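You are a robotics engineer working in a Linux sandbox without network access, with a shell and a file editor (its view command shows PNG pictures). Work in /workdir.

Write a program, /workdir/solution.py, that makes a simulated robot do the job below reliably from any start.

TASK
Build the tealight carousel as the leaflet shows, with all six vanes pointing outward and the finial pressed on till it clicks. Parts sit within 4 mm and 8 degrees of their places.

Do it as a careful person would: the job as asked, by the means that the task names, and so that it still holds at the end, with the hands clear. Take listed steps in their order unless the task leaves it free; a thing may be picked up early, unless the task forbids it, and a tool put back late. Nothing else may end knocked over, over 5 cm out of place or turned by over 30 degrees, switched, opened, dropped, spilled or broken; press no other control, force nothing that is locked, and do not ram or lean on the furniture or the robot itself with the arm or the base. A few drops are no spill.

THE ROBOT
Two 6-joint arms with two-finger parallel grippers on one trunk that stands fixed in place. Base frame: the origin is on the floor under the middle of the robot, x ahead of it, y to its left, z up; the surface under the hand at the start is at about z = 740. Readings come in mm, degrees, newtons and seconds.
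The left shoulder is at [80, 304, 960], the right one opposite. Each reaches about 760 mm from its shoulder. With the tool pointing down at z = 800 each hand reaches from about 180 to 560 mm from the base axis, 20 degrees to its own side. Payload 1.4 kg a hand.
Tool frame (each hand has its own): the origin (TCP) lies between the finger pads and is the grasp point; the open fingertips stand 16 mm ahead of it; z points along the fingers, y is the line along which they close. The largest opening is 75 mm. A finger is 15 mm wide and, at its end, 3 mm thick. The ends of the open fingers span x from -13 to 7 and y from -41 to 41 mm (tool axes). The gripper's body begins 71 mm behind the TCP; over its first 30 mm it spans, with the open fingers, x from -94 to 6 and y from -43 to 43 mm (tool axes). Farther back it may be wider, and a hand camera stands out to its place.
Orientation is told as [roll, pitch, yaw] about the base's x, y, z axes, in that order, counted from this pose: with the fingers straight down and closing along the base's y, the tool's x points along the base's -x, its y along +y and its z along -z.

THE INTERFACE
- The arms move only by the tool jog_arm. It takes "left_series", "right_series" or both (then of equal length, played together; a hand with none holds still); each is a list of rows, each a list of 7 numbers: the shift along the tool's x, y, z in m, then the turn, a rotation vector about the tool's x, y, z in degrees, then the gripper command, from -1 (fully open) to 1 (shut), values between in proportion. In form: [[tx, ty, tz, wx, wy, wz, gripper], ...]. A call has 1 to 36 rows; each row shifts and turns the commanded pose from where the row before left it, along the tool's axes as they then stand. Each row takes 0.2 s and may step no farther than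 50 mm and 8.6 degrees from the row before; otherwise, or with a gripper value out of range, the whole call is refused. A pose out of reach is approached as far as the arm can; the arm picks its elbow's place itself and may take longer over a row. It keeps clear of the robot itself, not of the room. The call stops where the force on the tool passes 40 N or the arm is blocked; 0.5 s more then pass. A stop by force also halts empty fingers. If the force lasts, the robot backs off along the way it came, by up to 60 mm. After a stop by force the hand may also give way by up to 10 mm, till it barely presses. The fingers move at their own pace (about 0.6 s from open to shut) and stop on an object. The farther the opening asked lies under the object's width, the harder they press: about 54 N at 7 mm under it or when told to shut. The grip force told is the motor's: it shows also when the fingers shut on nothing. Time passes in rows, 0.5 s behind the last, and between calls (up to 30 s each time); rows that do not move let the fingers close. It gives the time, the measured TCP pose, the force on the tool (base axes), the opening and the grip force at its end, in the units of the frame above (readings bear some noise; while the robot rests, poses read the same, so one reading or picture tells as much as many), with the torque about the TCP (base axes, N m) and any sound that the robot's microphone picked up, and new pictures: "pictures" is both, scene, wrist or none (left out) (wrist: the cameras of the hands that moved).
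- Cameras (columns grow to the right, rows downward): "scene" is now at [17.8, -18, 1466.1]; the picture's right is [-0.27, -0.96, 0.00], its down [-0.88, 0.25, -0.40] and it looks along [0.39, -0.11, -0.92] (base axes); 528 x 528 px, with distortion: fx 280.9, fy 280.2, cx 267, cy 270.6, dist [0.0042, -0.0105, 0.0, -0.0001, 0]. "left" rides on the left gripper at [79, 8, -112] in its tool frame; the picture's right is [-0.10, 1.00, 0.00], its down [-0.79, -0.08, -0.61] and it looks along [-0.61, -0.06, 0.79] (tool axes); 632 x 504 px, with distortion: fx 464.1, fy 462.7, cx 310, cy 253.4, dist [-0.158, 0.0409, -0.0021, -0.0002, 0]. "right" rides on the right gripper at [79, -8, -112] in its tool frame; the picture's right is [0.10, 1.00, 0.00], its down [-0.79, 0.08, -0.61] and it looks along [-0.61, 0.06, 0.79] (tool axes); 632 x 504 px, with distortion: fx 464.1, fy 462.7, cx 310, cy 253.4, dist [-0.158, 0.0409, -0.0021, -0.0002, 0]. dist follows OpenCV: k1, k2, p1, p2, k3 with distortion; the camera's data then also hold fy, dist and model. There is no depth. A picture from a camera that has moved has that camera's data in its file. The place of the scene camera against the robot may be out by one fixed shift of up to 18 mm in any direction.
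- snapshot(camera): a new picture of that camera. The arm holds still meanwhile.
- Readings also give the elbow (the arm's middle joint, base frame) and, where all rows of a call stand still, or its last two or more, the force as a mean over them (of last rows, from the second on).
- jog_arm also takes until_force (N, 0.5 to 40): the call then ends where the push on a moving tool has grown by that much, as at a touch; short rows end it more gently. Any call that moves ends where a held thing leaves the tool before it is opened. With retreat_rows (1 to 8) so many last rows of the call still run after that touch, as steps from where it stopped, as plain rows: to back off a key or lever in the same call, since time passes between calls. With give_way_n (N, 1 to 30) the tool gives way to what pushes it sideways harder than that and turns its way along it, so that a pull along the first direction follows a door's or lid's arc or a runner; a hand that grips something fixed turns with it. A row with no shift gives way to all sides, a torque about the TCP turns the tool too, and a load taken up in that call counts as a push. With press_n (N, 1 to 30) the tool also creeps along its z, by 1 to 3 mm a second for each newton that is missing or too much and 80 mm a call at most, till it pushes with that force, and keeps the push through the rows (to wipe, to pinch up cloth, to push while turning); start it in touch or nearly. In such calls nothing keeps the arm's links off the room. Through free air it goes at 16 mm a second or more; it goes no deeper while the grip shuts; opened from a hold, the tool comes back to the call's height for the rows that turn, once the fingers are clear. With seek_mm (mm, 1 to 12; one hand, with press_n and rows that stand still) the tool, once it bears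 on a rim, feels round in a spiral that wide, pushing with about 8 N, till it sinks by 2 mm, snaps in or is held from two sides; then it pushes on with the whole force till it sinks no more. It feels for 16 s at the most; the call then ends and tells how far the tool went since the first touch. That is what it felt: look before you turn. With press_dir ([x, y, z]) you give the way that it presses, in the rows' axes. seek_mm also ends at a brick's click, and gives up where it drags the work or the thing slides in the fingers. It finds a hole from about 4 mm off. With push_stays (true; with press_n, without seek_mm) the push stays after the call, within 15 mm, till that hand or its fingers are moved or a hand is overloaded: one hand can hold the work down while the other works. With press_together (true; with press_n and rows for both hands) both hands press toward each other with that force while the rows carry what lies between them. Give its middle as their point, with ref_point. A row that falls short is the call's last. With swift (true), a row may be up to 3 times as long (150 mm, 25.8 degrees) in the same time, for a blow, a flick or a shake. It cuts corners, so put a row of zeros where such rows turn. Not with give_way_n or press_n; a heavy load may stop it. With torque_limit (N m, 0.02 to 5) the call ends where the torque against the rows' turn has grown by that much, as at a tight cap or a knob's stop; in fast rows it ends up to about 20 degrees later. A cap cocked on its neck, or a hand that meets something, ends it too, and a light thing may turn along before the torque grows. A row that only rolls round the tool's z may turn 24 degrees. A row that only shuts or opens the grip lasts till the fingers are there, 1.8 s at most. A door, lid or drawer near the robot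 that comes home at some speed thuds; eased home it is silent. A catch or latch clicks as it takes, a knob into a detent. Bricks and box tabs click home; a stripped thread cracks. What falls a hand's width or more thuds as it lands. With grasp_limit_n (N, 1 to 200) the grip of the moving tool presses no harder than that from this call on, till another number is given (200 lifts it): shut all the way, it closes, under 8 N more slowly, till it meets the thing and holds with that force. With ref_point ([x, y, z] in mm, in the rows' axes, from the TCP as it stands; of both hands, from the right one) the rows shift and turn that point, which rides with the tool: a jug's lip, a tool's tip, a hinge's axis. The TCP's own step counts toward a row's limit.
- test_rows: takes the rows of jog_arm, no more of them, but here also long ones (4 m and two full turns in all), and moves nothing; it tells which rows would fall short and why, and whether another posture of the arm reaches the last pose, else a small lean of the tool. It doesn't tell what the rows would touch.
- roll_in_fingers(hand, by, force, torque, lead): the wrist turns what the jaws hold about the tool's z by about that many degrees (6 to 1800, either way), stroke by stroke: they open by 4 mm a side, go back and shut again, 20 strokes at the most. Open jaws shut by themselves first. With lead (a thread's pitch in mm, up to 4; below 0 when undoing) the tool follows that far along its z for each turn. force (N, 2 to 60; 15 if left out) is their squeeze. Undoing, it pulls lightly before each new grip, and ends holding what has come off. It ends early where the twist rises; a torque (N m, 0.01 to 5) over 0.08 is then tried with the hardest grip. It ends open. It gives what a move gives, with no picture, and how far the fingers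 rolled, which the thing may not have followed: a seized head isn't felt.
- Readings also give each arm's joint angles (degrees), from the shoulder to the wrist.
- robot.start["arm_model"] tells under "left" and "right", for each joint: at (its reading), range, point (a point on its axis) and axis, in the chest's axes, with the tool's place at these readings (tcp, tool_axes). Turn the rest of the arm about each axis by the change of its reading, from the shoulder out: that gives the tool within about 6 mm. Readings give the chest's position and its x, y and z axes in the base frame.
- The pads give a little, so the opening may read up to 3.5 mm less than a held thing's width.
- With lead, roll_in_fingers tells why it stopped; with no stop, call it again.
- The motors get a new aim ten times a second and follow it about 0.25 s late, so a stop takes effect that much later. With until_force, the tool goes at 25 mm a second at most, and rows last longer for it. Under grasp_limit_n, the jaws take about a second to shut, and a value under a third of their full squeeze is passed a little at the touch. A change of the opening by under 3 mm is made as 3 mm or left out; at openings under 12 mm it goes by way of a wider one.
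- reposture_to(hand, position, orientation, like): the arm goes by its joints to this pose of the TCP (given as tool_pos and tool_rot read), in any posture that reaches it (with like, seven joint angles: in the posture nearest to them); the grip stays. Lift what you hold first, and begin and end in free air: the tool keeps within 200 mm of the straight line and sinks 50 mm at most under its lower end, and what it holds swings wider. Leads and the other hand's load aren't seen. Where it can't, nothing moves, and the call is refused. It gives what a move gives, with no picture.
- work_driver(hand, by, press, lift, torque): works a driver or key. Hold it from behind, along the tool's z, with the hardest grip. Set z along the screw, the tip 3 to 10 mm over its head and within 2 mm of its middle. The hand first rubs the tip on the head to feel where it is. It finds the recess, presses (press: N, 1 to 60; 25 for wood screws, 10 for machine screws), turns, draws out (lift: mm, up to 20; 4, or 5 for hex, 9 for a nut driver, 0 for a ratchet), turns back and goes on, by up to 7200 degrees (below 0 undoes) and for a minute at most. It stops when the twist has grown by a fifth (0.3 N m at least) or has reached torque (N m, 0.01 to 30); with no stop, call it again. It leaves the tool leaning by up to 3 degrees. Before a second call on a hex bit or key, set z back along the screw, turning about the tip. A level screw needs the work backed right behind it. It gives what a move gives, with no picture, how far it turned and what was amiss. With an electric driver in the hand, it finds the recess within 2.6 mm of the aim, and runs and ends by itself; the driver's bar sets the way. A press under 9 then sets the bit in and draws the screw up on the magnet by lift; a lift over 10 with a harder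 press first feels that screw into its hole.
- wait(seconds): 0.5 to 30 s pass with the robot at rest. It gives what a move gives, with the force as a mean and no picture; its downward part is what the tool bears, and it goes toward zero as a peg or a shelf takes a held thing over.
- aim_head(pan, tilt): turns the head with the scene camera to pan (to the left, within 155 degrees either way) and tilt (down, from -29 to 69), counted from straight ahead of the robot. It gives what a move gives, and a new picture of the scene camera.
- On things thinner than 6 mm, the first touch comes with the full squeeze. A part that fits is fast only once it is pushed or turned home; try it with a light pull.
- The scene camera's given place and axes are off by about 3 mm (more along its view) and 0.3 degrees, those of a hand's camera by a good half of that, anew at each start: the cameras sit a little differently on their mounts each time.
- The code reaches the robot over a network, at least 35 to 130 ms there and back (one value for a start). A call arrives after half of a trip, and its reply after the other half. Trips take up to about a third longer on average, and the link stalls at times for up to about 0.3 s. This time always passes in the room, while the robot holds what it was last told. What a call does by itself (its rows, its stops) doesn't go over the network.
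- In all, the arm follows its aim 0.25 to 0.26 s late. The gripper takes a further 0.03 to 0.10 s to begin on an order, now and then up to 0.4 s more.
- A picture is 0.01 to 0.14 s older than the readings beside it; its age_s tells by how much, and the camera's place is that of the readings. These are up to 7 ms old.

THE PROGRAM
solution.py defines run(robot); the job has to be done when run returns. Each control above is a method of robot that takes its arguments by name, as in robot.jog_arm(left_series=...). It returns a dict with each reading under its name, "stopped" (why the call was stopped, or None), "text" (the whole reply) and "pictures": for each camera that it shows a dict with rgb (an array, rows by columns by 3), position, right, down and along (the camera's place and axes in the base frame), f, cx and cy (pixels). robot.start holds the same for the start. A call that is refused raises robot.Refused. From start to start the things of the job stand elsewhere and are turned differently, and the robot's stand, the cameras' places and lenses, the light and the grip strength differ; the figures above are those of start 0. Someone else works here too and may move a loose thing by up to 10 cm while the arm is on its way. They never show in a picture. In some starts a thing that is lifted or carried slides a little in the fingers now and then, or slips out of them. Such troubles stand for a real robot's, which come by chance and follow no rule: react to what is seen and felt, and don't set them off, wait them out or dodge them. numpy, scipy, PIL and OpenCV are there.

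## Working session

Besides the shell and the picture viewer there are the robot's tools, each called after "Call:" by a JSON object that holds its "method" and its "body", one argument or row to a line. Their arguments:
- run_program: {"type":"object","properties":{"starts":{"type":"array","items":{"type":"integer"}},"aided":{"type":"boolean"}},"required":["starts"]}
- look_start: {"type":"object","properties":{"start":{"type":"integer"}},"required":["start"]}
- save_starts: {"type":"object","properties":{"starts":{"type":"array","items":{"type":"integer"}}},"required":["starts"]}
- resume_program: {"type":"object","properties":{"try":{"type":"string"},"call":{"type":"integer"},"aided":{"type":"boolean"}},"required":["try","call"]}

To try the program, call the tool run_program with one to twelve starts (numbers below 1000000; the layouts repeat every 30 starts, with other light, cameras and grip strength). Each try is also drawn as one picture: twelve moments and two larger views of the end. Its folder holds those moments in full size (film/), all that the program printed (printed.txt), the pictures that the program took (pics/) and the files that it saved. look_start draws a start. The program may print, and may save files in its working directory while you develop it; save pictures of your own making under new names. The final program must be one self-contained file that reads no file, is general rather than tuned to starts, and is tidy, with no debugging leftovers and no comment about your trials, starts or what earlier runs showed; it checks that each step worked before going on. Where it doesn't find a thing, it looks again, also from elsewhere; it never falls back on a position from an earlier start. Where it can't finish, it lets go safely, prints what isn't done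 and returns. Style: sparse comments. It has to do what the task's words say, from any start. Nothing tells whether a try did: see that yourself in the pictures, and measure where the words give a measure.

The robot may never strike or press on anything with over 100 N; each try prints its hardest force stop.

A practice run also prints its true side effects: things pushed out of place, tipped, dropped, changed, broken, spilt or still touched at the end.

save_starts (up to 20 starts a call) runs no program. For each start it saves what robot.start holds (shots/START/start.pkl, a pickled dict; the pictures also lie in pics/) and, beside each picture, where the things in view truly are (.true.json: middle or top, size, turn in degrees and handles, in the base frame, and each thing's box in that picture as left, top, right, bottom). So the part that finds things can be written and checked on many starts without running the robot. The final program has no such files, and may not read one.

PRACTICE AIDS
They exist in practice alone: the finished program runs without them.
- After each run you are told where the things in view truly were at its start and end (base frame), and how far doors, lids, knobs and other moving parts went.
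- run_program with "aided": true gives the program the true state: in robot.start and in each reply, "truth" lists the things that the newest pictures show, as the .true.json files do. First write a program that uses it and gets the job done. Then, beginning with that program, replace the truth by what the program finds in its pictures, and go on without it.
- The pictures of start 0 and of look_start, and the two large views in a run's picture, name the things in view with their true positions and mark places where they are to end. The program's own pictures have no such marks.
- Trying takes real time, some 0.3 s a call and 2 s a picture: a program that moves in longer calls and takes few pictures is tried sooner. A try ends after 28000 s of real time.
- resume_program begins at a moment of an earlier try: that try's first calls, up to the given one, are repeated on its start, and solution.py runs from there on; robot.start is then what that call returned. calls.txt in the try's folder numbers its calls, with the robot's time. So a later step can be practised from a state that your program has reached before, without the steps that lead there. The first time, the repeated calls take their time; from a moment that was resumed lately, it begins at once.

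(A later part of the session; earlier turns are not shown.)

Call:
{"method": "run_program", "body": {
  "starts": [23,28,83,88,57,65,79,110,94,69,73,72],
  "aided": true
}}

```text
start 23: the program ran to its end; ended at 282 s after 95 calls; force stops 0; side effects: none; picture: runs/043_start23/film.png
truly, at the start (base frame, mm): carousel base middle [469.0, -198.0, 763.0], turned -90.0 degrees; tree turntable middle [488.0, 132.0, 871.0], turned -90.0 degrees; tealight middle [329.0, -34.0, 757.0], turned -90.0 degrees; tealight middle [328.0, 38.0, 757.0], turned -90.0 degrees; tealight middle [401.0, -34.0, 757.0], turned -90.0 degrees; tealight middle [400.0, 38.0, 757.0], turned -90.0 degrees; turned post middle [333.0, 111.0, 836.0], turned -90.0 degrees; turned post middle [333.0, 171.0, 836.0], turned -90.0 degrees; top beam middle [595.0, -458.0, 765.0], turned -90.0 degrees; spoked hub middle [518.0, -3.0, 767.0], turned -80.0 degrees; fan vane middle [357.0, -379.0, 769.0], turned 0.0 degrees; fan vane middle [357.0, -459.0, 769.0], turned 0.0 degrees; fan vane middle [357.0, -539.0, 769.0], turned 0.0 degrees; fan vane middle [482.0, -378.0, 769.0], turned 0.0 degrees; fan vane middle [482.0, -458.0, 769.0], turned 0.0 degrees; fan vane middle [482.0, -538.0, 769.0], turned 0.0 degrees
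truly, at the end (base frame, mm): carousel base middle [391.0, -237.0, 763.0], turned -91.0 degrees; tree turntable middle [488.0, 132.0, 871.0], turned -90.0 degrees; tealight middle [329.0, -34.0, 757.0], turned -90.0 degrees; tealight middle [328.0, 38.0, 757.0], turned -90.0 degrees; tealight middle [405.0, -33.0, 757.0], turned -80.0 degrees; tealight middle [400.0, 38.0, 757.0], turned -90.0 degrees; turned post middle [333.0, 111.0, 836.0], turned -90.0 degrees; turned post middle [333.0, 171.0, 836.0], turned -90.0 degrees; top beam middle [595.0, -458.0, 765.0], turned -90.0 degrees; spoked hub middle [518.0, -3.0, 767.0], turned -80.0 degrees; fan vane middle [357.0, -379.0, 769.0], turned 0.0 degrees; fan vane middle [357.0, -459.0, 769.0], turned 0.0 degrees; fan vane middle [357.0, -539.0, 769.0], turned 0.0 degrees; fan vane middle [482.0, -378.0, 769.0], turned 0.0 degrees; fan vane middle [482.0, -458.0, 769.0], turned 0.0 degrees; fan vane middle [482.0, -538.0, 769.0], turned 0.0 degrees
TROUBLE 28 the base is not where it was
TROUBLE 29 the left arm was stopped: out of reach
TROUBLE 34 the base is not where it was
TROUBLE 35 the left arm was stopped: out of reach
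TROUBLE 39 the base is not where it was
TROUBLE 40 the left arm was stopped: out of reach
TROUBLE 72 the base is not where it was
TROUBLE 73 the left arm was stopped: out of reach
TROUBLE 77 the base is not where it was
FAILED tealight the base is not where it was
undone ['turntable: 0 of 1 in place', 'hub: 0 of 1 in place', 'beam: 0 of 1 in place', 'post: 0 of 2 in place', 'tealight: 0 of 4 in place', 'vane: 0 of 6 in place', 'finial: 0 of 1 in place'] 95 t 282 real 490 cpu 86

start 28: the program ran to its end; ended at 1799 s after 737 calls; force stops 0; side effects: none; picture: runs/043_start28/film.png
truly, at the start (base frame, mm): carousel base middle [467.0, -171.0, 763.0], turned -90.0 degrees; tree turntable middle [488.0, 159.0, 871.0], turned -90.0 degrees; tealight middle [328.0, -5.0, 757.0], turned -90.0 degrees; tealight middle [328.0, 67.0, 757.0], turned -90.0 degrees; tealight middle [400.0, -5.0, 757.0], turned -90.0 degrees; tealight middle [400.0, 67.0, 757.0], turned -90.0 degrees; turned post middle [333.0, 140.0, 836.0], turned -90.0 degrees; turned post middle [334.0, 200.0, 836.0], turned -90.0 degrees; top beam middle [590.0, -431.0, 765.0], turned -90.0 degrees; spoked hub middle [518.0, 24.0, 767.0], turned -80.0 degrees; fan vane middle [352.0, -350.0, 769.0], turned 0.0 degrees; fan vane middle [352.0, -430.0, 769.0], turned 0.0 degrees; fan vane middle [352.0, -510.0, 769.0], turned 0.0 degrees; fan vane middle [477.0, -351.0, 769.0], turned 0.0 degrees; fan vane middle [477.0, -431.0, 769.0], turned 0.0 degrees; fan vane middle [477.0, -511.0, 769.0], turned 0.0 degrees
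truly, at the end (base frame, mm): carousel base middle [467.0, -171.0, 763.0], turned -90.0 degrees; tree turntable middle [467.0, -170.0, 876.0], turned -91.0 degrees; tealight middle [533.0, -227.0, 779.0], turned -126.0 degrees; tealight middle [402.0, -226.0, 779.0], turned -86.0 degrees; tealight middle [533.0, -115.0, 779.0], turned -118.0 degrees; tealight middle [400.0, -114.0, 779.0], turned -99.0 degrees; turned post middle [467.0, -251.0, 841.0], turned -140.0 degrees; turned post middle [467.0, -91.0, 841.0], turned -112.0 degrees; top beam middle [468.0, -171.0, 917.0], turned -90.0 degrees; spoked hub middle [467.0, -171.0, 967.0], turned -30.0 degrees; fan vane middle [467.0, -243.0, 967.0], turned -90.0 degrees; fan vane middle [530.0, -207.0, 967.0], turned -30.0 degrees; fan vane middle [530.0, -135.0, 967.0], turned 30.0 degrees; fan vane middle [467.0, -98.0, 967.0], turned 90.0 degrees; fan vane middle [405.0, -134.0, 967.0], turned 150.0 degrees; fan vane middle [404.0, -207.0, 967.0], turned -150.0 degrees
TROUBLE 689 the finial is not where it was
VERIFY 736 [ 0.36 -0.29 -0.  ] -0.31102735572321194 -0.36442774338388517 [] [] beam [ 468. -171.] -90.0 hub [ 467. -171.] -30.0 turn [ 467. -170.] -91.0
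undone [] 737 t 1799 real 2510 cpu 385

start 83: the program ran to its end; ended at 1727 s after 717 calls; force stops 0; side effects: none; picture: runs/043_start83/film.png
truly, at the start (base frame, mm): carousel base middle [469.0, -198.0, 763.0], turned -90.0 degrees; tree turntable middle [488.0, 132.0, 871.0], turned -90.0 degrees; tealight middle [329.0, -34.0, 757.0], turned -90.0 degrees; tealight middle [328.0, 38.0, 757.0], turned -90.0 degrees; tealight middle [401.0, -34.0, 757.0], turned -90.0 degrees; tealight middle [400.0, 38.0, 757.0], turned -90.0 degrees; turned post middle [333.0, 111.0, 836.0], turned -90.0 degrees; turned post middle [333.0, 171.0, 836.0], turned -90.0 degrees; top beam middle [595.0, -458.0, 765.0], turned -90.0 degrees; spoked hub middle [518.0, -3.0, 767.0], turned -80.0 degrees; fan vane middle [357.0, -379.0, 769.0], turned 0.0 degrees; fan vane middle [357.0, -459.0, 769.0], turned 0.0 degrees; fan vane middle [357.0, -539.0, 769.0], turned 0.0 degrees; fan vane middle [482.0, -378.0, 769.0], turned 0.0 degrees; fan vane middle [482.0, -458.0, 769.0], turned 0.0 degrees; fan vane middle [482.0, -538.0, 769.0], turned 0.0 degrees
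truly, at the end (base frame, mm): carousel base middle [469.0, -198.0, 763.0], turned -90.0 degrees; tree turntable middle [469.0, -199.0, 876.0], turned -92.0 degrees; tealight middle [404.0, -143.0, 779.0], turned -110.0 degrees; tealight middle [404.0, -255.0, 779.0], turned -99.0 degrees; tealight middle [535.0, -143.0, 779.0], turned -115.0 degrees; tealight middle [535.0, -255.0, 779.0], turned -125.0 degrees; turned post middle [470.0, -278.0, 841.0], turned -148.0 degrees; turned post middle [469.0, -118.0, 841.0], turned -122.0 degrees; top beam middle [470.0, -199.0, 917.0], turned -90.0 degrees; spoked hub middle [469.0, -199.0, 967.0], turned -30.0 degrees; fan vane middle [469.0, -272.0, 967.0], turned -90.0 degrees; fan vane middle [532.0, -163.0, 967.0], turned 30.0 degrees; fan vane middle [532.0, -235.0, 967.0], turned -30.0 degrees; fan vane middle [469.0, -127.0, 967.0], turned 90.0 degrees; fan vane middle [406.0, -163.0, 967.0], turned 150.0 degrees; fan vane middle [406.0, -236.0, 967.0], turned -150.0 degrees
TROUBLE 390 the vane doesn't go in
AGAIN 580 ['vane'] 1 -201.48250916444692
VERIFY 716 [ 0.95  0.33 -0.  ] 0.0012149782052119917 -1.8289408101046831 [] [] beam [ 470. -199.] -90.0 hub [ 469. -199.] -30.0 turn [ 469. -199.] -92.0
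undone [] 717 t 1727 real 2404 cpu 365

start 88: the program ran to its end; ended at 1748 s after 713 calls; force stops 0; side effects: none; picture: runs/043_start88/film.png
truly, at the start (base frame, mm): carousel base middle [467.0, -171.0, 763.0], turned -90.0 degrees; tree turntable middle [488.0, 159.0, 871.0], turned -90.0 degrees; tealight middle [328.0, -5.0, 757.0], turned -90.0 degrees; tealight middle [328.0, 67.0, 757.0], turned -90.0 degrees; tealight middle [400.0, -5.0, 757.0], turned -90.0 degrees; tealight middle [400.0, 67.0, 757.0], turned -90.0 degrees; turned post middle [333.0, 140.0, 836.0], turned -90.0 degrees; turned post middle [334.0, 200.0, 836.0], turned -90.0 degrees; top beam middle [590.0, -431.0, 765.0], turned -90.0 degrees; spoked hub middle [518.0, 24.0, 767.0], turned -80.0 degrees; fan vane middle [352.0, -350.0, 769.0], turned 0.0 degrees; fan vane middle [352.0, -430.0, 769.0], turned 0.0 degrees; fan vane middle [352.0, -510.0, 769.0], turned 0.0 degrees; fan vane middle [477.0, -351.0, 769.0], turned 0.0 degrees; fan vane middle [477.0, -431.0, 769.0], turned 0.0 degrees; fan vane middle [477.0, -511.0, 769.0], turned 0.0 degrees
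truly, at the end (base frame, mm): carousel base middle [467.0, -171.0, 763.0], turned -90.0 degrees; tree turntable middle [467.0, -170.0, 876.0], turned -91.0 degrees; tealight middle [532.0, -227.0, 779.0], turned -130.0 degrees; tealight middle [402.0, -226.0, 779.0], turned -98.0 degrees; tealight middle [534.0, -115.0, 779.0], turned -110.0 degrees; tealight middle [401.0, -115.0, 779.0], turned -104.0 degrees; turned post middle [467.0, -251.0, 841.0], turned -142.0 degrees; turned post middle [468.0, -91.0, 841.0], turned -111.0 degrees; top beam middle [468.0, -171.0, 917.0], turned -90.0 degrees; spoked hub middle [467.0, -171.0, 967.0], turned -30.0 degrees; fan vane middle [468.0, -243.0, 967.0], turned -90.0 degrees; fan vane middle [530.0, -207.0, 967.0], turned -30.0 degrees; fan vane middle [530.0, -135.0, 967.0], turned 30.0 degrees; fan vane middle [468.0, -98.0, 967.0], turned 90.0 degrees; fan vane middle [405.0, -134.0, 967.0], turned 150.0 degrees; fan vane middle [405.0, -207.0, 967.0], turned -150.0 degrees
AGAIN 537 ['vane'] 1 -197.3500189805905
VERIFY 712 [ 0.32 -0.34 -0.  ] -0.1537512839182682 -0.6127158430023769 [] [] beam [ 468. -171.] -90.0 hub [ 467. -171.] -30.0 turn [ 467. -170.] -91.0
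undone [] 713 t 1748 real 2392 cpu 380

start 57: the program ran to its end; ended at 1989 s after 818 calls; force stops 0; side effects: none; picture: runs/043_start57/film.png
truly, at the start (base frame, mm): carousel base middle [460.0, -205.0, 763.0], turned -90.0 degrees; tree turntable middle [480.0, 125.0, 871.0], turned -90.0 degrees; tealight middle [320.0, -40.0, 757.0], turned -90.0 degrees; tealight middle [320.0, 32.0, 757.0], turned -90.0 degrees; tealight middle [392.0, -40.0, 757.0], turned -90.0 degrees; tealight middle [392.0, 32.0, 757.0], turned -90.0 degrees; turned post middle [325.0, 105.0, 836.0], turned -90.0 degrees; turned post middle [325.0, 165.0, 836.0], turned -90.0 degrees; top beam middle [585.0, -465.0, 765.0], turned -90.0 degrees; spoked hub middle [510.0, -10.0, 767.0], turned -80.0 degrees; fan vane middle [347.0, -385.0, 769.0], turned 0.0 degrees; fan vane middle [347.0, -465.0, 769.0], turned 0.0 degrees; fan vane middle [347.0, -545.0, 769.0], turned 0.0 degrees; fan vane middle [472.0, -385.0, 769.0], turned 0.0 degrees; fan vane middle [472.0, -465.0, 769.0], turned 0.0 degrees; fan vane middle [472.0, -545.0, 769.0], turned 0.0 degrees
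truly, at the end (base frame, mm): carousel base middle [460.0, -205.0, 763.0], turned -90.0 degrees; tree turntable middle [460.0, -205.0, 876.0], turned -91.0 degrees; tealight middle [527.0, -149.0, 779.0], turned -103.0 degrees; tealight middle [394.0, -149.0, 779.0], turned -83.0 degrees; tealight middle [395.0, -261.0, 779.0], turned -124.0 degrees; tealight middle [526.0, -262.0, 779.0], turned -122.0 degrees; turned post middle [460.0, -285.0, 841.0], turned -151.0 degrees; turned post middle [460.0, -125.0, 841.0], turned -131.0 degrees; top beam middle [461.0, -205.0, 917.0], turned 90.0 degrees; spoked hub middle [460.0, -205.0, 967.0], turned -30.0 degrees; fan vane middle [460.0, -277.0, 967.0], turned -90.0 degrees; fan vane middle [523.0, -241.0, 967.0], turned -30.0 degrees; fan vane middle [523.0, -169.0, 967.0], turned 30.0 degrees; fan vane middle [460.0, -132.0, 967.0], turned 90.0 degrees; fan vane middle [397.0, -169.0, 967.0], turned 150.0 degrees; fan vane middle [397.0, -241.0, 967.0], turned -150.0 degrees
TROUBLE 369 the beam doesn't go in
TROUBLE 384 the beam doesn't go home
VERIFY 816 [1.04 0.46 0.  ] -0.11258651347080217 -0.37376841287368734 [] [] beam [ 461. -205.] 90.0 hub [ 460. -205.] -30.0 turn [ 460. -205.] -91.0
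undone [] 818 t 1989 real 2861 cpu 395

start 65: the program ran to its end; ended at 2504 s after 1020 calls; force stops 0; side effects: none; picture: runs/043_start65/film.png
truly, at the start (base frame, mm): carousel base middle [463.0, -201.0, 763.0], turned -90.0 degrees; tree turntable middle [485.0, 129.0, 871.0], turned -90.0 degrees; tealight middle [324.0, -36.0, 757.0], turned -90.0 degrees; tealight middle [324.0, 36.0, 757.0], turned -90.0 degrees; tealight middle [396.0, -36.0, 757.0], turned -90.0 degrees; tealight middle [396.0, 36.0, 757.0], turned -90.0 degrees; turned post middle [330.0, 109.0, 836.0], turned -90.0 degrees; turned post middle [330.0, 169.0, 836.0], turned -90.0 degrees; top beam middle [587.0, -462.0, 765.0], turned -90.0 degrees; spoked hub middle [514.0, -7.0, 767.0], turned -80.0 degrees; fan vane middle [349.0, -381.0, 769.0], turned 0.0 degrees; fan vane middle [348.0, -461.0, 769.0], turned 0.0 degrees; fan vane middle [348.0, -541.0, 769.0], turned 0.0 degrees; fan vane middle [474.0, -381.0, 769.0], turned 0.0 degrees; fan vane middle [473.0, -461.0, 769.0], turned 0.0 degrees; fan vane middle [473.0, -541.0, 769.0], turned 0.0 degrees
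truly, at the end (base frame, mm): carousel base middle [463.0, -201.0, 763.0], turned -90.0 degrees; tree turntable middle [463.0, -201.0, 876.0], turned -92.0 degrees; tealight middle [399.0, -145.0, 779.0], turned -120.0 degrees; tealight middle [398.0, -257.0, 779.0], turned -77.0 degrees; tealight middle [529.0, -145.0, 779.0], turned -111.0 degrees; tealight middle [528.0, -258.0, 779.0], turned -123.0 degrees; turned post middle [463.0, -281.0, 841.0], turned -149.0 degrees; turned post middle [464.0, -121.0, 841.0], turned -128.0 degrees; top beam middle [464.0, -201.0, 917.0], turned -90.0 degrees; spoked hub middle [463.0, -201.0, 967.0], turned -30.0 degrees; fan vane middle [463.0, -274.0, 967.0], turned -90.0 degrees; fan vane middle [526.0, -238.0, 967.0], turned -30.0 degrees; fan vane middle [526.0, -165.0, 967.0], turned 30.0 degrees; fan vane middle [464.0, -129.0, 967.0], turned 90.0 degrees; fan vane middle [401.0, -165.0, 967.0], turned 150.0 degrees; fan vane middle [401.0, -237.0, 967.0], turned -150.0 degrees
TROUBLE 372 the beam doesn't go in
TROUBLE 490 the beam doesn't go in
TROUBLE 606 the beam doesn't go in
VERIFY 1018 [ 1.08 -0.23  0.  ] -0.6144366356121225 -1.4328556676964297 [] [] beam [ 464. -201.] -90.0 hub [ 463. -201.] -30.0 turn [ 463. -201.] -92.0
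undone [] 1020 t 2504 real 3469 cpu 458

start 79: the program ran to its end; ended at 3232 s after 1042 calls; force stops 0; side effects: none; picture: runs/043_start79/film.png
truly, at the start (base frame, mm): carousel base middle [470.0, -43.0, 763.0], turned -89.0 degrees; tree turntable middle [484.0, 288.0, 871.0], turned -89.0 degrees; tealight middle [327.0, 120.0, 757.0], turned -89.0 degrees; tealight middle [326.0, 192.0, 757.0], turned -89.0 degrees; tealight middle [399.0, 121.0, 757.0], turned -89.0 degrees; tealight middle [398.0, 193.0, 757.0], turned -89.0 degrees; turned post middle [329.0, 265.0, 836.0], turned -89.0 degrees; turned post middle [328.0, 325.0, 836.0], turned -89.0 degrees; top beam middle [600.0, -300.0, 765.0], turned -89.0 degrees; spoked hub middle [516.0, 153.0, 767.0], turned -79.0 degrees; fan vane middle [360.0, -225.0, 769.0], turned 1.0 degrees; fan vane middle [361.0, -305.0, 769.0], turned 1.0 degrees; fan vane middle [363.0, -385.0, 769.0], turned 1.0 degrees; fan vane middle [485.0, -223.0, 769.0], turned 1.0 degrees; fan vane middle [486.0, -303.0, 769.0], turned 1.0 degrees; fan vane middle [488.0, -382.0, 769.0], turned 1.0 degrees
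truly, at the end (base frame, mm): carousel base middle [470.0, -43.0, 763.0], turned -89.0 degrees; tree turntable middle [471.0, -42.0, 876.0], turned -90.0 degrees; tealight middle [538.0, -98.0, 779.0], turned -130.0 degrees; tealight middle [404.0, 11.0, 779.0], turned -108.0 degrees; tealight middle [536.0, 15.0, 779.0], turned -90.0 degrees; tealight middle [404.0, -100.0, 779.0], turned -119.0 degrees; turned post middle [472.0, -123.0, 841.0], turned -147.0 degrees; turned post middle [469.0, 37.0, 841.0], turned -130.0 degrees; top beam middle [471.0, -43.0, 917.0], turned -89.0 degrees; spoked hub middle [471.0, -42.0, 967.0], turned -89.0 degrees; fan vane middle [472.0, -115.0, 967.0], turned -89.0 degrees; fan vane middle [533.0, -5.0, 967.0], turned 31.0 degrees; fan vane middle [534.0, -78.0, 967.0], turned -29.0 degrees; fan vane middle [407.0, -7.0, 967.0], turned 151.0 degrees; fan vane middle [470.0, 30.0, 967.0], turned 91.0 degrees; fan vane middle [408.0, -79.0, 967.0], turned -149.0 degrees
AGAIN 689 ['vane'] 1 -303.22125742564447
TROUBLE 794 the finial is not where it was
TROUBLE 879 the finial doesn't go in
TROUBLE 952 the finial doesn't go in
VERIFY 1041 [-0.03 -0.52  0.  ] 0.4539622562884347 -0.784547179200203 [] [] beam [471. -43.] -89.0 hub [471. -42.] -89.0 turn [471. -42.] -90.0
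undone [] 1042 t 3232 real 4631 cpu 1247

start 110: the program ran to its end; ended at 1735 s after 752 calls; force stops 0; side effects: carousel vane2 is still touched; picture: runs/043_start110/film.png
truly, at the start (base frame, mm): carousel base middle [412.0, -176.0, 763.0], turned -90.0 degrees; tree turntable middle [431.0, 154.0, 871.0], turned -90.0 degrees; tealight middle [271.0, -12.0, 757.0], turned -90.0 degrees; tealight middle [271.0, 60.0, 757.0], turned -90.0 degrees; tealight middle [343.0, -11.0, 757.0], turned -90.0 degrees; tealight middle [343.0, 61.0, 757.0], turned -90.0 degrees; turned post middle [276.0, 133.0, 836.0], turned -90.0 degrees; turned post middle [276.0, 193.0, 836.0], turned -90.0 degrees; top beam middle [537.0, -436.0, 765.0], turned -90.0 degrees; spoked hub middle [461.0, 19.0, 767.0], turned -80.0 degrees; fan vane middle [298.0, -357.0, 769.0], turned 0.0 degrees; fan vane middle [299.0, -437.0, 769.0], turned 0.0 degrees; fan vane middle [299.0, -517.0, 769.0], turned 0.0 degrees; fan vane middle [423.0, -356.0, 769.0], turned 0.0 degrees; fan vane middle [424.0, -436.0, 769.0], turned 0.0 degrees; fan vane middle [424.0, -516.0, 769.0], turned 0.0 degrees
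truly, at the end (base frame, mm): carousel base middle [412.0, -176.0, 763.0], turned -90.0 degrees; tree turntable middle [412.0, -176.0, 876.0], turned -93.0 degrees; tealight middle [476.0, -121.0, 779.0], turned -117.0 degrees; tealight middle [345.0, -121.0, 779.0], turned -81.0 degrees; tealight middle [477.0, -233.0, 779.0], turned -126.0 degrees; tealight middle [345.0, -233.0, 779.0], turned -126.0 degrees; turned post middle [412.0, -256.0, 841.0], turned -148.0 degrees; turned post middle [412.0, -96.0, 841.0], turned -131.0 degrees; top beam middle [412.0, -176.0, 917.0], turned -90.0 degrees; spoked hub middle [412.0, -176.0, 967.0], turned -17.0 degrees; fan vane middle [481.0, -196.0, 969.0], turned -17.0 degrees; fan vane middle [304.0, -409.0, 1026.0], turned -24.0 degrees; fan vane middle [429.0, -247.0, 966.0], turned -77.0 degrees; fan vane middle [395.0, -105.0, 968.0], turned 103.0 degrees; fan vane middle [342.0, -155.0, 966.0], turned 163.0 degrees; fan vane middle [359.0, -226.0, 965.0], turned -137.0 degrees
TROUBLE 649 the right arm was stopped: out of reach
TROUBLE 663 the right arm was stopped: out of reach
TROUBLE 704 the right arm was stopped: out of reach
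TROUBLE 717 the right arm was stopped: out of reach
TROUBLE 730 the right arm was stopped: out of reach
TROUBLE 734 the left arm was stopped: out of reach
TROUBLE 738 the right arm was stopped: out of reach
TROUBLE 742 the right arm was stopped: out of reach
TROUBLE 745 the right arm was stopped: out of reach
FAILED vanes the right arm was stopped: out of reach
undone ['vane: 5 of 6 in place', 'finial: 0 of 1 in place'] 752 t 1735 real 2472 cpu 385

start 94: the program ran to its end; ended at 2243 s after 820 calls; force stops 0; side effects: none; picture: runs/043_start94/film.png
truly, at the start (base frame, mm): carousel base middle [464.0, -127.0, 763.0], turned -89.0 degrees; tree turntable middle [480.0, 204.0, 871.0], turned -89.0 degrees; tealight middle [322.0, 37.0, 757.0], turned -89.0 degrees; tealight middle [321.0, 109.0, 757.0], turned -89.0 degrees; tealight middle [394.0, 38.0, 757.0], turned -89.0 degrees; tealight middle [393.0, 110.0, 757.0], turned -89.0 degrees; turned post middle [325.0, 182.0, 836.0], turned -89.0 degrees; turned post middle [324.0, 242.0, 836.0], turned -89.0 degrees; top beam middle [592.0, -385.0, 765.0], turned -89.0 degrees; spoked hub middle [511.0, 69.0, 767.0], turned -79.0 degrees; fan vane middle [353.0, -308.0, 769.0], turned 1.0 degrees; fan vane middle [354.0, -388.0, 769.0], turned 1.0 degrees; fan vane middle [355.0, -468.0, 769.0], turned 1.0 degrees; fan vane middle [478.0, -306.0, 769.0], turned 1.0 degrees; fan vane middle [479.0, -386.0, 769.0], turned 1.0 degrees; fan vane middle [480.0, -466.0, 769.0], turned 1.0 degrees
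truly, at the end (base frame, mm): carousel base middle [464.0, -127.0, 763.0], turned -89.0 degrees; tree turntable middle [464.0, -127.0, 876.0], turned -89.0 degrees; tealight middle [529.0, -182.0, 779.0], turned -119.0 degrees; tealight middle [397.0, -72.0, 779.0], turned -111.0 degrees; tealight middle [398.0, -184.0, 779.0], turned -112.0 degrees; tealight middle [529.0, -70.0, 779.0], turned -107.0 degrees; turned post middle [465.0, -207.0, 841.0], turned -138.0 degrees; turned post middle [463.0, -46.0, 841.0], turned -111.0 degrees; top beam middle [465.0, -126.0, 917.0], turned -89.0 degrees; spoked hub middle [464.0, -127.0, 967.0], turned -29.0 degrees; fan vane middle [465.0, -200.0, 967.0], turned -89.0 degrees; fan vane middle [527.0, -163.0, 967.0], turned -29.0 degrees; fan vane middle [526.0, -90.0, 967.0], turned 31.0 degrees; fan vane middle [463.0, -55.0, 967.0], turned 91.0 degrees; fan vane middle [401.0, -92.0, 967.0], turned 151.0 degrees; fan vane middle [402.0, -164.0, 967.0], turned -149.0 degrees
TROUBLE 471 the vane doesn't go in
AGAIN 638 ['vane'] 1 -251.79557118293565
TROUBLE 706 the finial is not where it was
VERIFY 818 [-0.01  0.64  0.  ] -0.05086921614648077 0.09774427607553093 [] [] beam [ 465. -126.] -89.0 hub [ 464. -127.] -29.0 turn [ 464. -127.] -89.0
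undone [] 820 t 2243 real 3351 cpu 697

start 69: the program ran to its end; ended at 1645 s after 676 calls; force stops 0; side effects: none; picture: runs/043_start69/film.png
truly, at the start (base frame, mm): carousel base middle [517.0, -187.0, 763.0], turned -89.0 degrees; tree turntable middle [533.0, 144.0, 871.0], turned -89.0 degrees; tealight middle [375.0, -23.0, 757.0], turned -89.0 degrees; tealight middle [374.0, 49.0, 757.0], turned -89.0 degrees; tealight middle [447.0, -22.0, 757.0], turned -89.0 degrees; tealight middle [446.0, 50.0, 757.0], turned -89.0 degrees; turned post middle [379.0, 122.0, 836.0], turned -89.0 degrees; turned post middle [378.0, 182.0, 836.0], turned -89.0 degrees; top beam middle [644.0, -445.0, 765.0], turned -89.0 degrees; spoked hub middle [565.0, 9.0, 767.0], turned -79.0 degrees; fan vane middle [405.0, -368.0, 769.0], turned 1.0 degrees; fan vane middle [406.0, -448.0, 769.0], turned 1.0 degrees; fan vane middle [407.0, -528.0, 769.0], turned 1.0 degrees; fan vane middle [530.0, -366.0, 769.0], turned 1.0 degrees; fan vane middle [531.0, -446.0, 769.0], turned 1.0 degrees; fan vane middle [532.0, -526.0, 769.0], turned 1.0 degrees
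truly, at the end (base frame, mm): carousel base middle [517.0, -187.0, 763.0], turned -89.0 degrees; tree turntable middle [517.0, -186.0, 876.0], turned -91.0 degrees; tealight middle [583.0, -242.0, 779.0], turned -122.0 degrees; tealight middle [450.0, -132.0, 779.0], turned -81.0 degrees; tealight middle [452.0, -243.0, 779.0], turned -146.0 degrees; tealight middle [581.0, -130.0, 779.0], turned -121.0 degrees; turned post middle [518.0, -267.0, 841.0], turned -139.0 degrees; turned post middle [516.0, -106.0, 841.0], turned -131.0 degrees; top beam middle [517.0, -187.0, 917.0], turned -89.0 degrees; spoked hub middle [517.0, -187.0, 967.0], turned -29.0 degrees; fan vane middle [518.0, -259.0, 967.0], turned -89.0 degrees; fan vane middle [455.0, -224.0, 967.0], turned -149.0 degrees; fan vane middle [580.0, -150.0, 967.0], turned 31.0 degrees; fan vane middle [516.0, -114.0, 967.0], turned 91.0 degrees; fan vane middle [454.0, -151.0, 967.0], turned 151.0 degrees; fan vane middle [581.0, -222.0, 967.0], turned -29.0 degrees
TROUBLE 92 the hand doesn't get to the tealight
TROUBLE 101 the hand doesn't get to the tealight
VERIFY 675 [ 0.71 -0.34 -0.  ] -0.4567685664322596 -1.2781100509568262 [] [] beam [ 517. -187.] -89.0 hub [ 517. -187.] -29.0 turn [ 517. -186.] -91.0
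undone [] 676 t 1645 real 2274 cpu 342

start 73: the program ran to its end; ended at 1860 s after 737 calls; force stops 0; side effects: none; picture: runs/043_start73/film.png
truly, at the start (base frame, mm): carousel base middle [513.0, -204.0, 763.0], turned -90.0 degrees; tree turntable middle [535.0, 126.0, 871.0], turned -90.0 degrees; tealight middle [374.0, -38.0, 757.0], turned -90.0 degrees; tealight middle [374.0, 34.0, 757.0], turned -90.0 degrees; tealight middle [446.0, -39.0, 757.0], turned -90.0 degrees; tealight middle [446.0, 33.0, 757.0], turned -90.0 degrees; turned post middle [380.0, 106.0, 836.0], turned -90.0 degrees; turned post middle [380.0, 166.0, 836.0], turned -90.0 degrees; top beam middle [637.0, -465.0, 765.0], turned -90.0 degrees; spoked hub middle [564.0, -9.0, 767.0], turned -80.0 degrees; fan vane middle [399.0, -384.0, 769.0], turned 0.0 degrees; fan vane middle [399.0, -464.0, 769.0], turned 0.0 degrees; fan vane middle [398.0, -544.0, 769.0], turned 0.0 degrees; fan vane middle [524.0, -384.0, 769.0], turned 0.0 degrees; fan vane middle [524.0, -464.0, 769.0], turned 0.0 degrees; fan vane middle [523.0, -544.0, 769.0], turned 0.0 degrees
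truly, at the end (base frame, mm): carousel base middle [513.0, -204.0, 763.0], turned -90.0 degrees; tree turntable middle [513.0, -204.0, 876.0], turned -90.0 degrees; tealight middle [580.0, -148.0, 779.0], turned -111.0 degrees; tealight middle [447.0, -260.0, 779.0], turned -99.0 degrees; tealight middle [447.0, -148.0, 779.0], turned -102.0 degrees; tealight middle [579.0, -261.0, 779.0], turned -123.0 degrees; turned post middle [513.0, -284.0, 841.0], turned -141.0 degrees; turned post middle [514.0, -124.0, 841.0], turned -132.0 degrees; top beam middle [514.0, -204.0, 917.0], turned -90.0 degrees; spoked hub middle [514.0, -204.0, 967.0], turned -31.0 degrees; fan vane middle [451.0, -167.0, 967.0], turned 149.0 degrees; fan vane middle [576.0, -241.0, 967.0], turned -31.0 degrees; fan vane middle [577.0, -169.0, 967.0], turned 29.0 degrees; fan vane middle [514.0, -131.0, 967.0], turned 89.0 degrees; fan vane middle [451.0, -240.0, 967.0], turned -151.0 degrees; fan vane middle [513.0, -277.0, 967.0], turned -91.0 degrees
TROUBLE 660 the finial is not where it was
AGAIN 713 ['vane'] 1 29.600093160981494
VERIFY 733 [ 0.32 -1.42 -0.  ] 0.33486316163038055 0.7369083017576372 [] [] beam [ 514. -204.] -90.0 hub [ 514. -204.] -31.0 turn [ 513. -204.] -90.0
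undone [] 737 t 1860 real 2681 cpu 451

start 72: the program ran to its end; ended at 2084 s after 783 calls; force stops 0; side effects: none; picture: runs/043_start72/film.png
truly, at the start (base frame, mm): carousel base middle [461.0, -165.0, 763.0], turned -91.0 degrees; tree turntable middle [485.0, 165.0, 871.0], turned -91.0 degrees; tealight middle [323.0, 2.0, 757.0], turned -91.0 degrees; tealight middle [324.0, 74.0, 757.0], turned -91.0 degrees; tealight middle [395.0, 1.0, 757.0], turned -91.0 degrees; tealight middle [396.0, 73.0, 757.0], turned -91.0 degrees; turned post middle [330.0, 147.0, 836.0], turned -91.0 degrees; turned post middle [331.0, 207.0, 836.0], turned -91.0 degrees; top beam middle [583.0, -426.0, 765.0], turned -91.0 degrees; spoked hub middle [514.0, 30.0, 767.0], turned -81.0 degrees; fan vane middle [346.0, -343.0, 769.0], turned -1.0 degrees; fan vane middle [345.0, -423.0, 769.0], turned -1.0 degrees; fan vane middle [344.0, -503.0, 769.0], turned -1.0 degrees; fan vane middle [471.0, -345.0, 769.0], turned -1.0 degrees; fan vane middle [470.0, -425.0, 769.0], turned -1.0 degrees; fan vane middle [469.0, -505.0, 769.0], turned -1.0 degrees
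truly, at the end (base frame, mm): carousel base middle [462.0, -165.0, 763.0], turned -91.0 degrees; tree turntable middle [462.0, -165.0, 876.0], turned -92.0 degrees; tealight middle [526.0, -221.0, 779.0], turned -127.0 degrees; tealight middle [396.0, -107.0, 779.0], turned -66.0 degrees; tealight middle [527.0, -110.0, 779.0], turned -120.0 degrees; tealight middle [395.0, -220.0, 779.0], turned -118.0 degrees; turned post middle [461.0, -245.0, 841.0], turned -142.0 degrees; turned post middle [463.0, -85.0, 841.0], turned -113.0 degrees; top beam middle [462.0, -165.0, 917.0], turned -91.0 degrees; spoked hub middle [462.0, -165.0, 967.0], turned -30.0 degrees; fan vane middle [462.0, -238.0, 967.0], turned -90.0 degrees; fan vane middle [524.0, -202.0, 967.0], turned -30.0 degrees; fan vane middle [462.0, -93.0, 967.0], turned 90.0 degrees; fan vane middle [399.0, -129.0, 967.0], turned 150.0 degrees; fan vane middle [399.0, -201.0, 967.0], turned -150.0 degrees; finial middle [462.0, -165.0, 1001.0], turned -127.0 degrees
TROUBLE 15 the tealight is not where it was
TROUBLE 593 the left arm was stopped: out of reach
VERIFY 780 [0.21 0.62 0.  ] -0.6927511461352367 -1.0005541496273054 [] [] beam [ 462. -165.] -91.0 hub [ 462. -165.] -30.0 turn [ 462. -165.] -92.0
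undone [] 783 t 2084 real 3049 cpu 587
```

```bash
cd /workdir; grep -v "reach \[" runs/043_start23/out.txt | cut -c1-260 | sed -n 20,62p
```

```text
    survey right -48.0 ['turntable', 'post', 'tealight', 'finial'] ['hub', 'tealight', 'tealight', 'tealight'] 
  look 10 l 784/894 d=8.3mm,1.1° 0.9s
      found turntable [497. 126.] [  0.91 303.     0.83   0.62   1.  ]
      found post [349. 165.] [  0.9  137.     0.82   0.8    0.99]
      found post [338. 108.] [  0.86 132.     0.85   0.78   0.97]
      found tealight [336.  32.] [ 0.88 72.    0.76  0.96  1.  ]
      reject finial [597.  63.] [ 1.   11.    1.    0.73  0.46]
    survey left -45.0 ['finial'] ['turntable', 'post', 'post', 'tealight'] 
  look 12 l 1150/1315 d=3.6mm,0.4° 0.7s
      found finial [591.  66.] [ 1.   23.    1.    0.82  0.86]
    survey left -20.0 [] ['finial'] 
  look 14 l 791/877 d=2.1mm,0.5° 0.5s
    survey left 5.0 [] [] 
STEP tealight 14 cpu 16
 GRASP tealight right 15.0 41.76 [14 t=34]
  look 17 r 920/1284 d=9.7mm,1.1° base0:0.00/209 0.9s
  look 19 r 800/1067 d=1.2mm,0.2° base0:0.00/109 tealight5:0.57/79 2.3s
  look 21 r 626/833 d=1.1mm,0.3° base0:0.00/71 tealight5:0.59/44 0.4s
    opening 36.2 [-0.05 -0.82  1.11] 
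  look 24 r 580/765 d=1.0mm,0.2° held 0.73/135 [-0.  -0.2 -0.2 -1.   0.1  0.4] base0:0.00/85 1.7s
  look 28 r 614/877 d=5.0mm,0.8° l 911/1484 d=7.6mm,0.8° held 0.68/190 [-0.1  0.1  0.2  1.1 -0.2 -0.4] base0:0.05/770 6.6s
 TROUBLE the base is not where it was [28 t=72]
  text 29 left hand out of reach, approached as far as the arm can: row 16 (row 16: the arm would meet the other arm; short by 19.0 mm and 3.0 degrees)
  look 34 r 670/940 d=0.8mm,0.1° l 871/1475 d=0.2mm,0.1° held 0.72/201 [-0.1 -0.   0.3  0.4  0.1 -0.1] base0:0.05/783 5.6s
 TROUBLE the base is not where it was [34 t=103]
  text 35 left hand out of reach, approached as far as the arm can: row 13 (row 13: the arm would meet the other arm; short by 13.0 mm and 1.0 degrees)
  look 39 r 700/987 d=0.3mm,0.1° l 831/1450 d=0.4mm,0.1° held 0.67/201 [-0.  -0.   0.   0.1  0.  -0. ] base0:0.06/818 5.2s
 TROUBLE the base is not where it was [39 t=129]
  text 40 left hand out of reach, approached as far as the arm can: row 13 (row 13: the arm would meet the other arm; short by 13.0 mm and 1.0 degrees)
  look 43 r 577/782 d=4.8mm,0.7° held 0.77/136 [ 0.1 -0.  -0.2 -1.6 -0.1  0.3] base0:0.00/100 2.5s
    hover off [ 0.97 -4.1  27.54] tilt [-0.14  1.2 ] yaw 0.6 1 
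    sink [ 2.17 -1.5  22.5 ] [ 1.   0.7 -0.3] 
    sink [ 5.27  2.45 20.55] [0.9 0.8 0.4] 
    sink [ 3.67  1.88 18.17] [0.6 0.1 0.3] 
    sink [ 3.66  2.37 15.26] [-1.6 -1.5 -0.5] 
    sink [ 2.57  1.21 11.38] [0.6 0.6 0.4] 
    sink [2.19 0.98 7.26] [-0.8 -0.2  0.2] 
    sink [ 0.29 -0.78  2.5 ] [0.3 0.  0.6] 
    sink [ 0.22 -0.28  2.3 ] [-2.  -1.9  0.1] 
  look 52 r 444/645 d=0.6mm,0.2° held 0.80/137 [-0.1  0.   0.3  1.5  0.3 -0.3] base0:0.00/67 tealight5:0.43/67 tealight15:0.46/100 0.4s
    sunk off [-0.14  0.8   2.58] tilt [ 0.3 -1.5] yaw 0.3 
    sink [ 0.1  -0.51 -0.16] [-1.7 -0.8  0.5] 
  look 54 r 441/625 d=0.4mm,0.1° held 0.86/138 [ 0.  0. -0. -0.  0.  0.] base0:0.00/76 0.4s
```

```bash
cd /workdir; grep -n "TROUBLE" runs/043_start110/out.txt | head -1; awk '/TROUBLE/{c++} {a[NR]=$0} c==1&&!d{d=NR} END{for(i=d-22;i<d+32;i++)print a[i]}' runs/043_start110/out.txt | cut -c1-330
```

```text
531: TROUBLE the right arm was stopped: out of reach [649 t=1535]
 STEER [ 0.33 -2.05  0.  ] 1.67 off [ 0.21 -0.04  1.56] tilt [1.7  0.69] yaw -2.7 beam [ 412. -176.] -90.0 hub [ 411. -175.] -17.0 turn [ 411. -175.] -93.0 
  look 621 r 1101/1322 d=0.1mm,0.0° l 1696/1928 d=0.2mm,0.1° held 0.82/121 [ 0.1 -0.   0.  -0.1  0.   0.1] 1.7s
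 STEER [-0.1  -1.33  0.  ] 2.2 off [0.39 0.18 1.67] tilt [2.81 1.44] yaw -0.6 beam [ 412. -176.] -90.0 hub [ 411. -175.] -18.0 turn [ 412. -176.] -93.0 
  look 624 r 1099/1323 d=0.2mm,0.1° l 1686/1917 d=0.1mm,0.0° held 0.82/130 [ 0.  -0.  -0.1 -0.1  0.   0.1] 1.7s
  look 628 r 1042/1305 d=1.0mm,0.1° l 1767/2055 d=0.1mm,0.0° 5.2s
 END off [0.67 0.2  1.42] tilt [3.29 1.98] yaw 0.0 (np.float64(0.6631205673758865), np.int64(282)) beam [ 412. -176.] -90.0 hub [ 412. -176.] -17.0 turn [ 412. -176.] -93.0 [628 t=1481]
 GRASP vane right 0.0 -1.14 [628 t=1481]
  look 631 r 856/967 d=6.4mm,0.9° 0.6s
  look 633 r 732/812 d=0.5mm,0.1° 0.3s
      reach [-0.4  -0.57  0.09]
  look 635 r 622/722 d=0.5mm,0.1° 0.3s
    opening 12.0 [0.65 0.38 0.42] 
  look 638 r 774/836 d=0.5mm,0.2° held 0.85/55 [ 0.1 -0.1  1.7 -0.1 -0.5  0.1] 0.8s
  look 642 r 782/901 d=5.8mm,0.4° l 1192/1270 d=5.5mm,0.9° held 0.74/156 [ 0.5 -0.3 -1.1 -0.2  0.3 -0.8] 3.6s
    hover off [ 2.63 -6.55 43.49] tilt [-0.51  0.55] yaw -0.5 2 
      reach [-0.54 -0.76  0.25]
  look 645 r 734/857 d=0.5mm,0.2° l 1196/1268 d=0.2mm,0.1° held 0.79/141 [ 0.1 -0.  -0.1 -0.1 -0.1  0. ] 0.6s
    poised 15.6 off [ 0.78  1.34 21.56] tilt [0.04 0.37] yaw 0.1 [ 0.   0.  15.6] 
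    tap [-0.26 -1.13 -1.96] [-0.4  0.5  0.4] 
  look 648 r 684/786 d=0.7mm,0.1° l 1158/1229 d=0.0mm,0.1° held 0.79/145 [ 0.   0.  -0.  -0.2  0.  -0. ] 2.4s
    seen 15.6 off [-0.04 -0.4  13.68] tilt [-0.24  0.22] yaw 0.2 [ 0.   0.  15.6] 
  text 649 right hand out of reach, approached as far as the arm can: row 4 (row 4: the arm would meet the other arm; short by 3.0 mm and 0.0 degrees)
 TROUBLE the right arm was stopped: out of reach [649 t=1535]
  look 654 r 833/964 d=0.7mm,0.1° l 1190/1260 d=0.3mm,0.0° held 0.82/158 [ 0.  -0.  -0.   0.   0.1 -0. ] 0.6s
    hover off [-3.72 -0.32 41.49] tilt [ 0.77 -0.21] yaw 0.0 2 
      reach [ 5.42 -0.4   5.9 ]
      reach [0.26 0.41 1.67]
      reach [0.24 0.67 0.53]
  look 659 r 727/842 d=0.6mm,0.1° l 1162/1232 d=0.1mm,0.0° held 0.76/146 [ 0.1 -0.  -0.   0.  -0.1 -0. ] 0.6s
    poised 15.6 off [ 0.33 -0.85 20.92] tilt [ 0.16 -0.12] yaw 0.1 [ 0.   0.  15.6] 
    tap [ 0.17  0.19 -2.59] [-1.   0.4  0.5] 
  look 662 r 683/788 d=0.6mm,0.1° l 1139/1215 d=0.1mm,0.1° held 0.81/144 [-0.  -0.  -0.1 -0.1  0.  -0.1] 2.1s
    seen 15.6 off [-0.09 -0.47 13.2 ] tilt [ 0.11 -0.14] yaw -0.1 [ 0.   0.  15.6] 
  text 663 right hand out of reach, approached as far as the arm can: row 2 (row 2: the arm would meet the other arm; short by 4.0 mm and 0.0 degrees)
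 TROUBLE the right arm was stopped: out of reach [663 t=1564]
  look 668 r 833/969 d=0.3mm,0.0° l 1175/1251 d=0.1mm,0.1° held 0.78/156 [-0.  -0.  -0.1  0.   0.1 -0.1] 0.6s
    hover off [-2.02 -0.5  42.64] tilt [ 0.38 -0.15] yaw -0.3 2 
      reach [2.22 0.54 4.08]
      reach [0.44 0.62 1.28]
      reach [-0.3   0.53  0.27]
  look 673 r 721/846 d=0.4mm,0.2° l 1169/1241 d=0.2mm,0.1° held 0.77/145 [ 0.1 -0.   0.1  0.  -0.1 -0. ] 0.5s
    poised 15.6 off [ 0.6  -0.07 21.46] tilt [0.13 0.19] yaw -0.2 [ 0.   0.  15.6] 
    tap [ 0.52 -0.02 -1.35] [-0.4 -0.5  0.4] 
  look 676 r 711/804 d=0.4mm,0.0° l 1167/1238 d=0.1mm,0.1° held 0.69/145 [-0.  -0.  -0.1 -0.   0.  -0.1] 2.1s
    seen 15.6 off [ 0.69  0.15 14.5 ] tilt [-0.05  0.13] yaw -0.3 [ 0.   0.  15.6] 
      reach [ 0.2   0.54 -2.44]
      reach [-0.43  0.13 -0.91]
  look 680 r 730/844 d=0.2mm,0.1° l 1158/1236 d=0.1mm,0.1° held 0.73/151 [ 0. -0. -0.  0. -0. -0.] 2.1s
    poised 15.6 off [ 0.29 -0.32 22.5 ] tilt [-0.23  0.05] yaw -0.2 [ 0.   0.  15.6] 
    tap [ 0.35 -0.11  0.52] [-1.5 -0.4 -0.6] 
  look 683 r 708/821 d=0.2mm,0.0° l 1167/1238 d=0.1mm,0.0° held 0.75/153 [ 0.  -0.   0.  -0.1 -0.  -0. ] 1.9s
    seen 15.6 off [ 0.33 -0.4  15.98] tilt [-0.04  0.12] yaw 0.2 [ 0.   0.  15.6] 
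      reach [ 0.98 -0.11 -3.43]
      reach [-1.11  0.48 -0.13]
```

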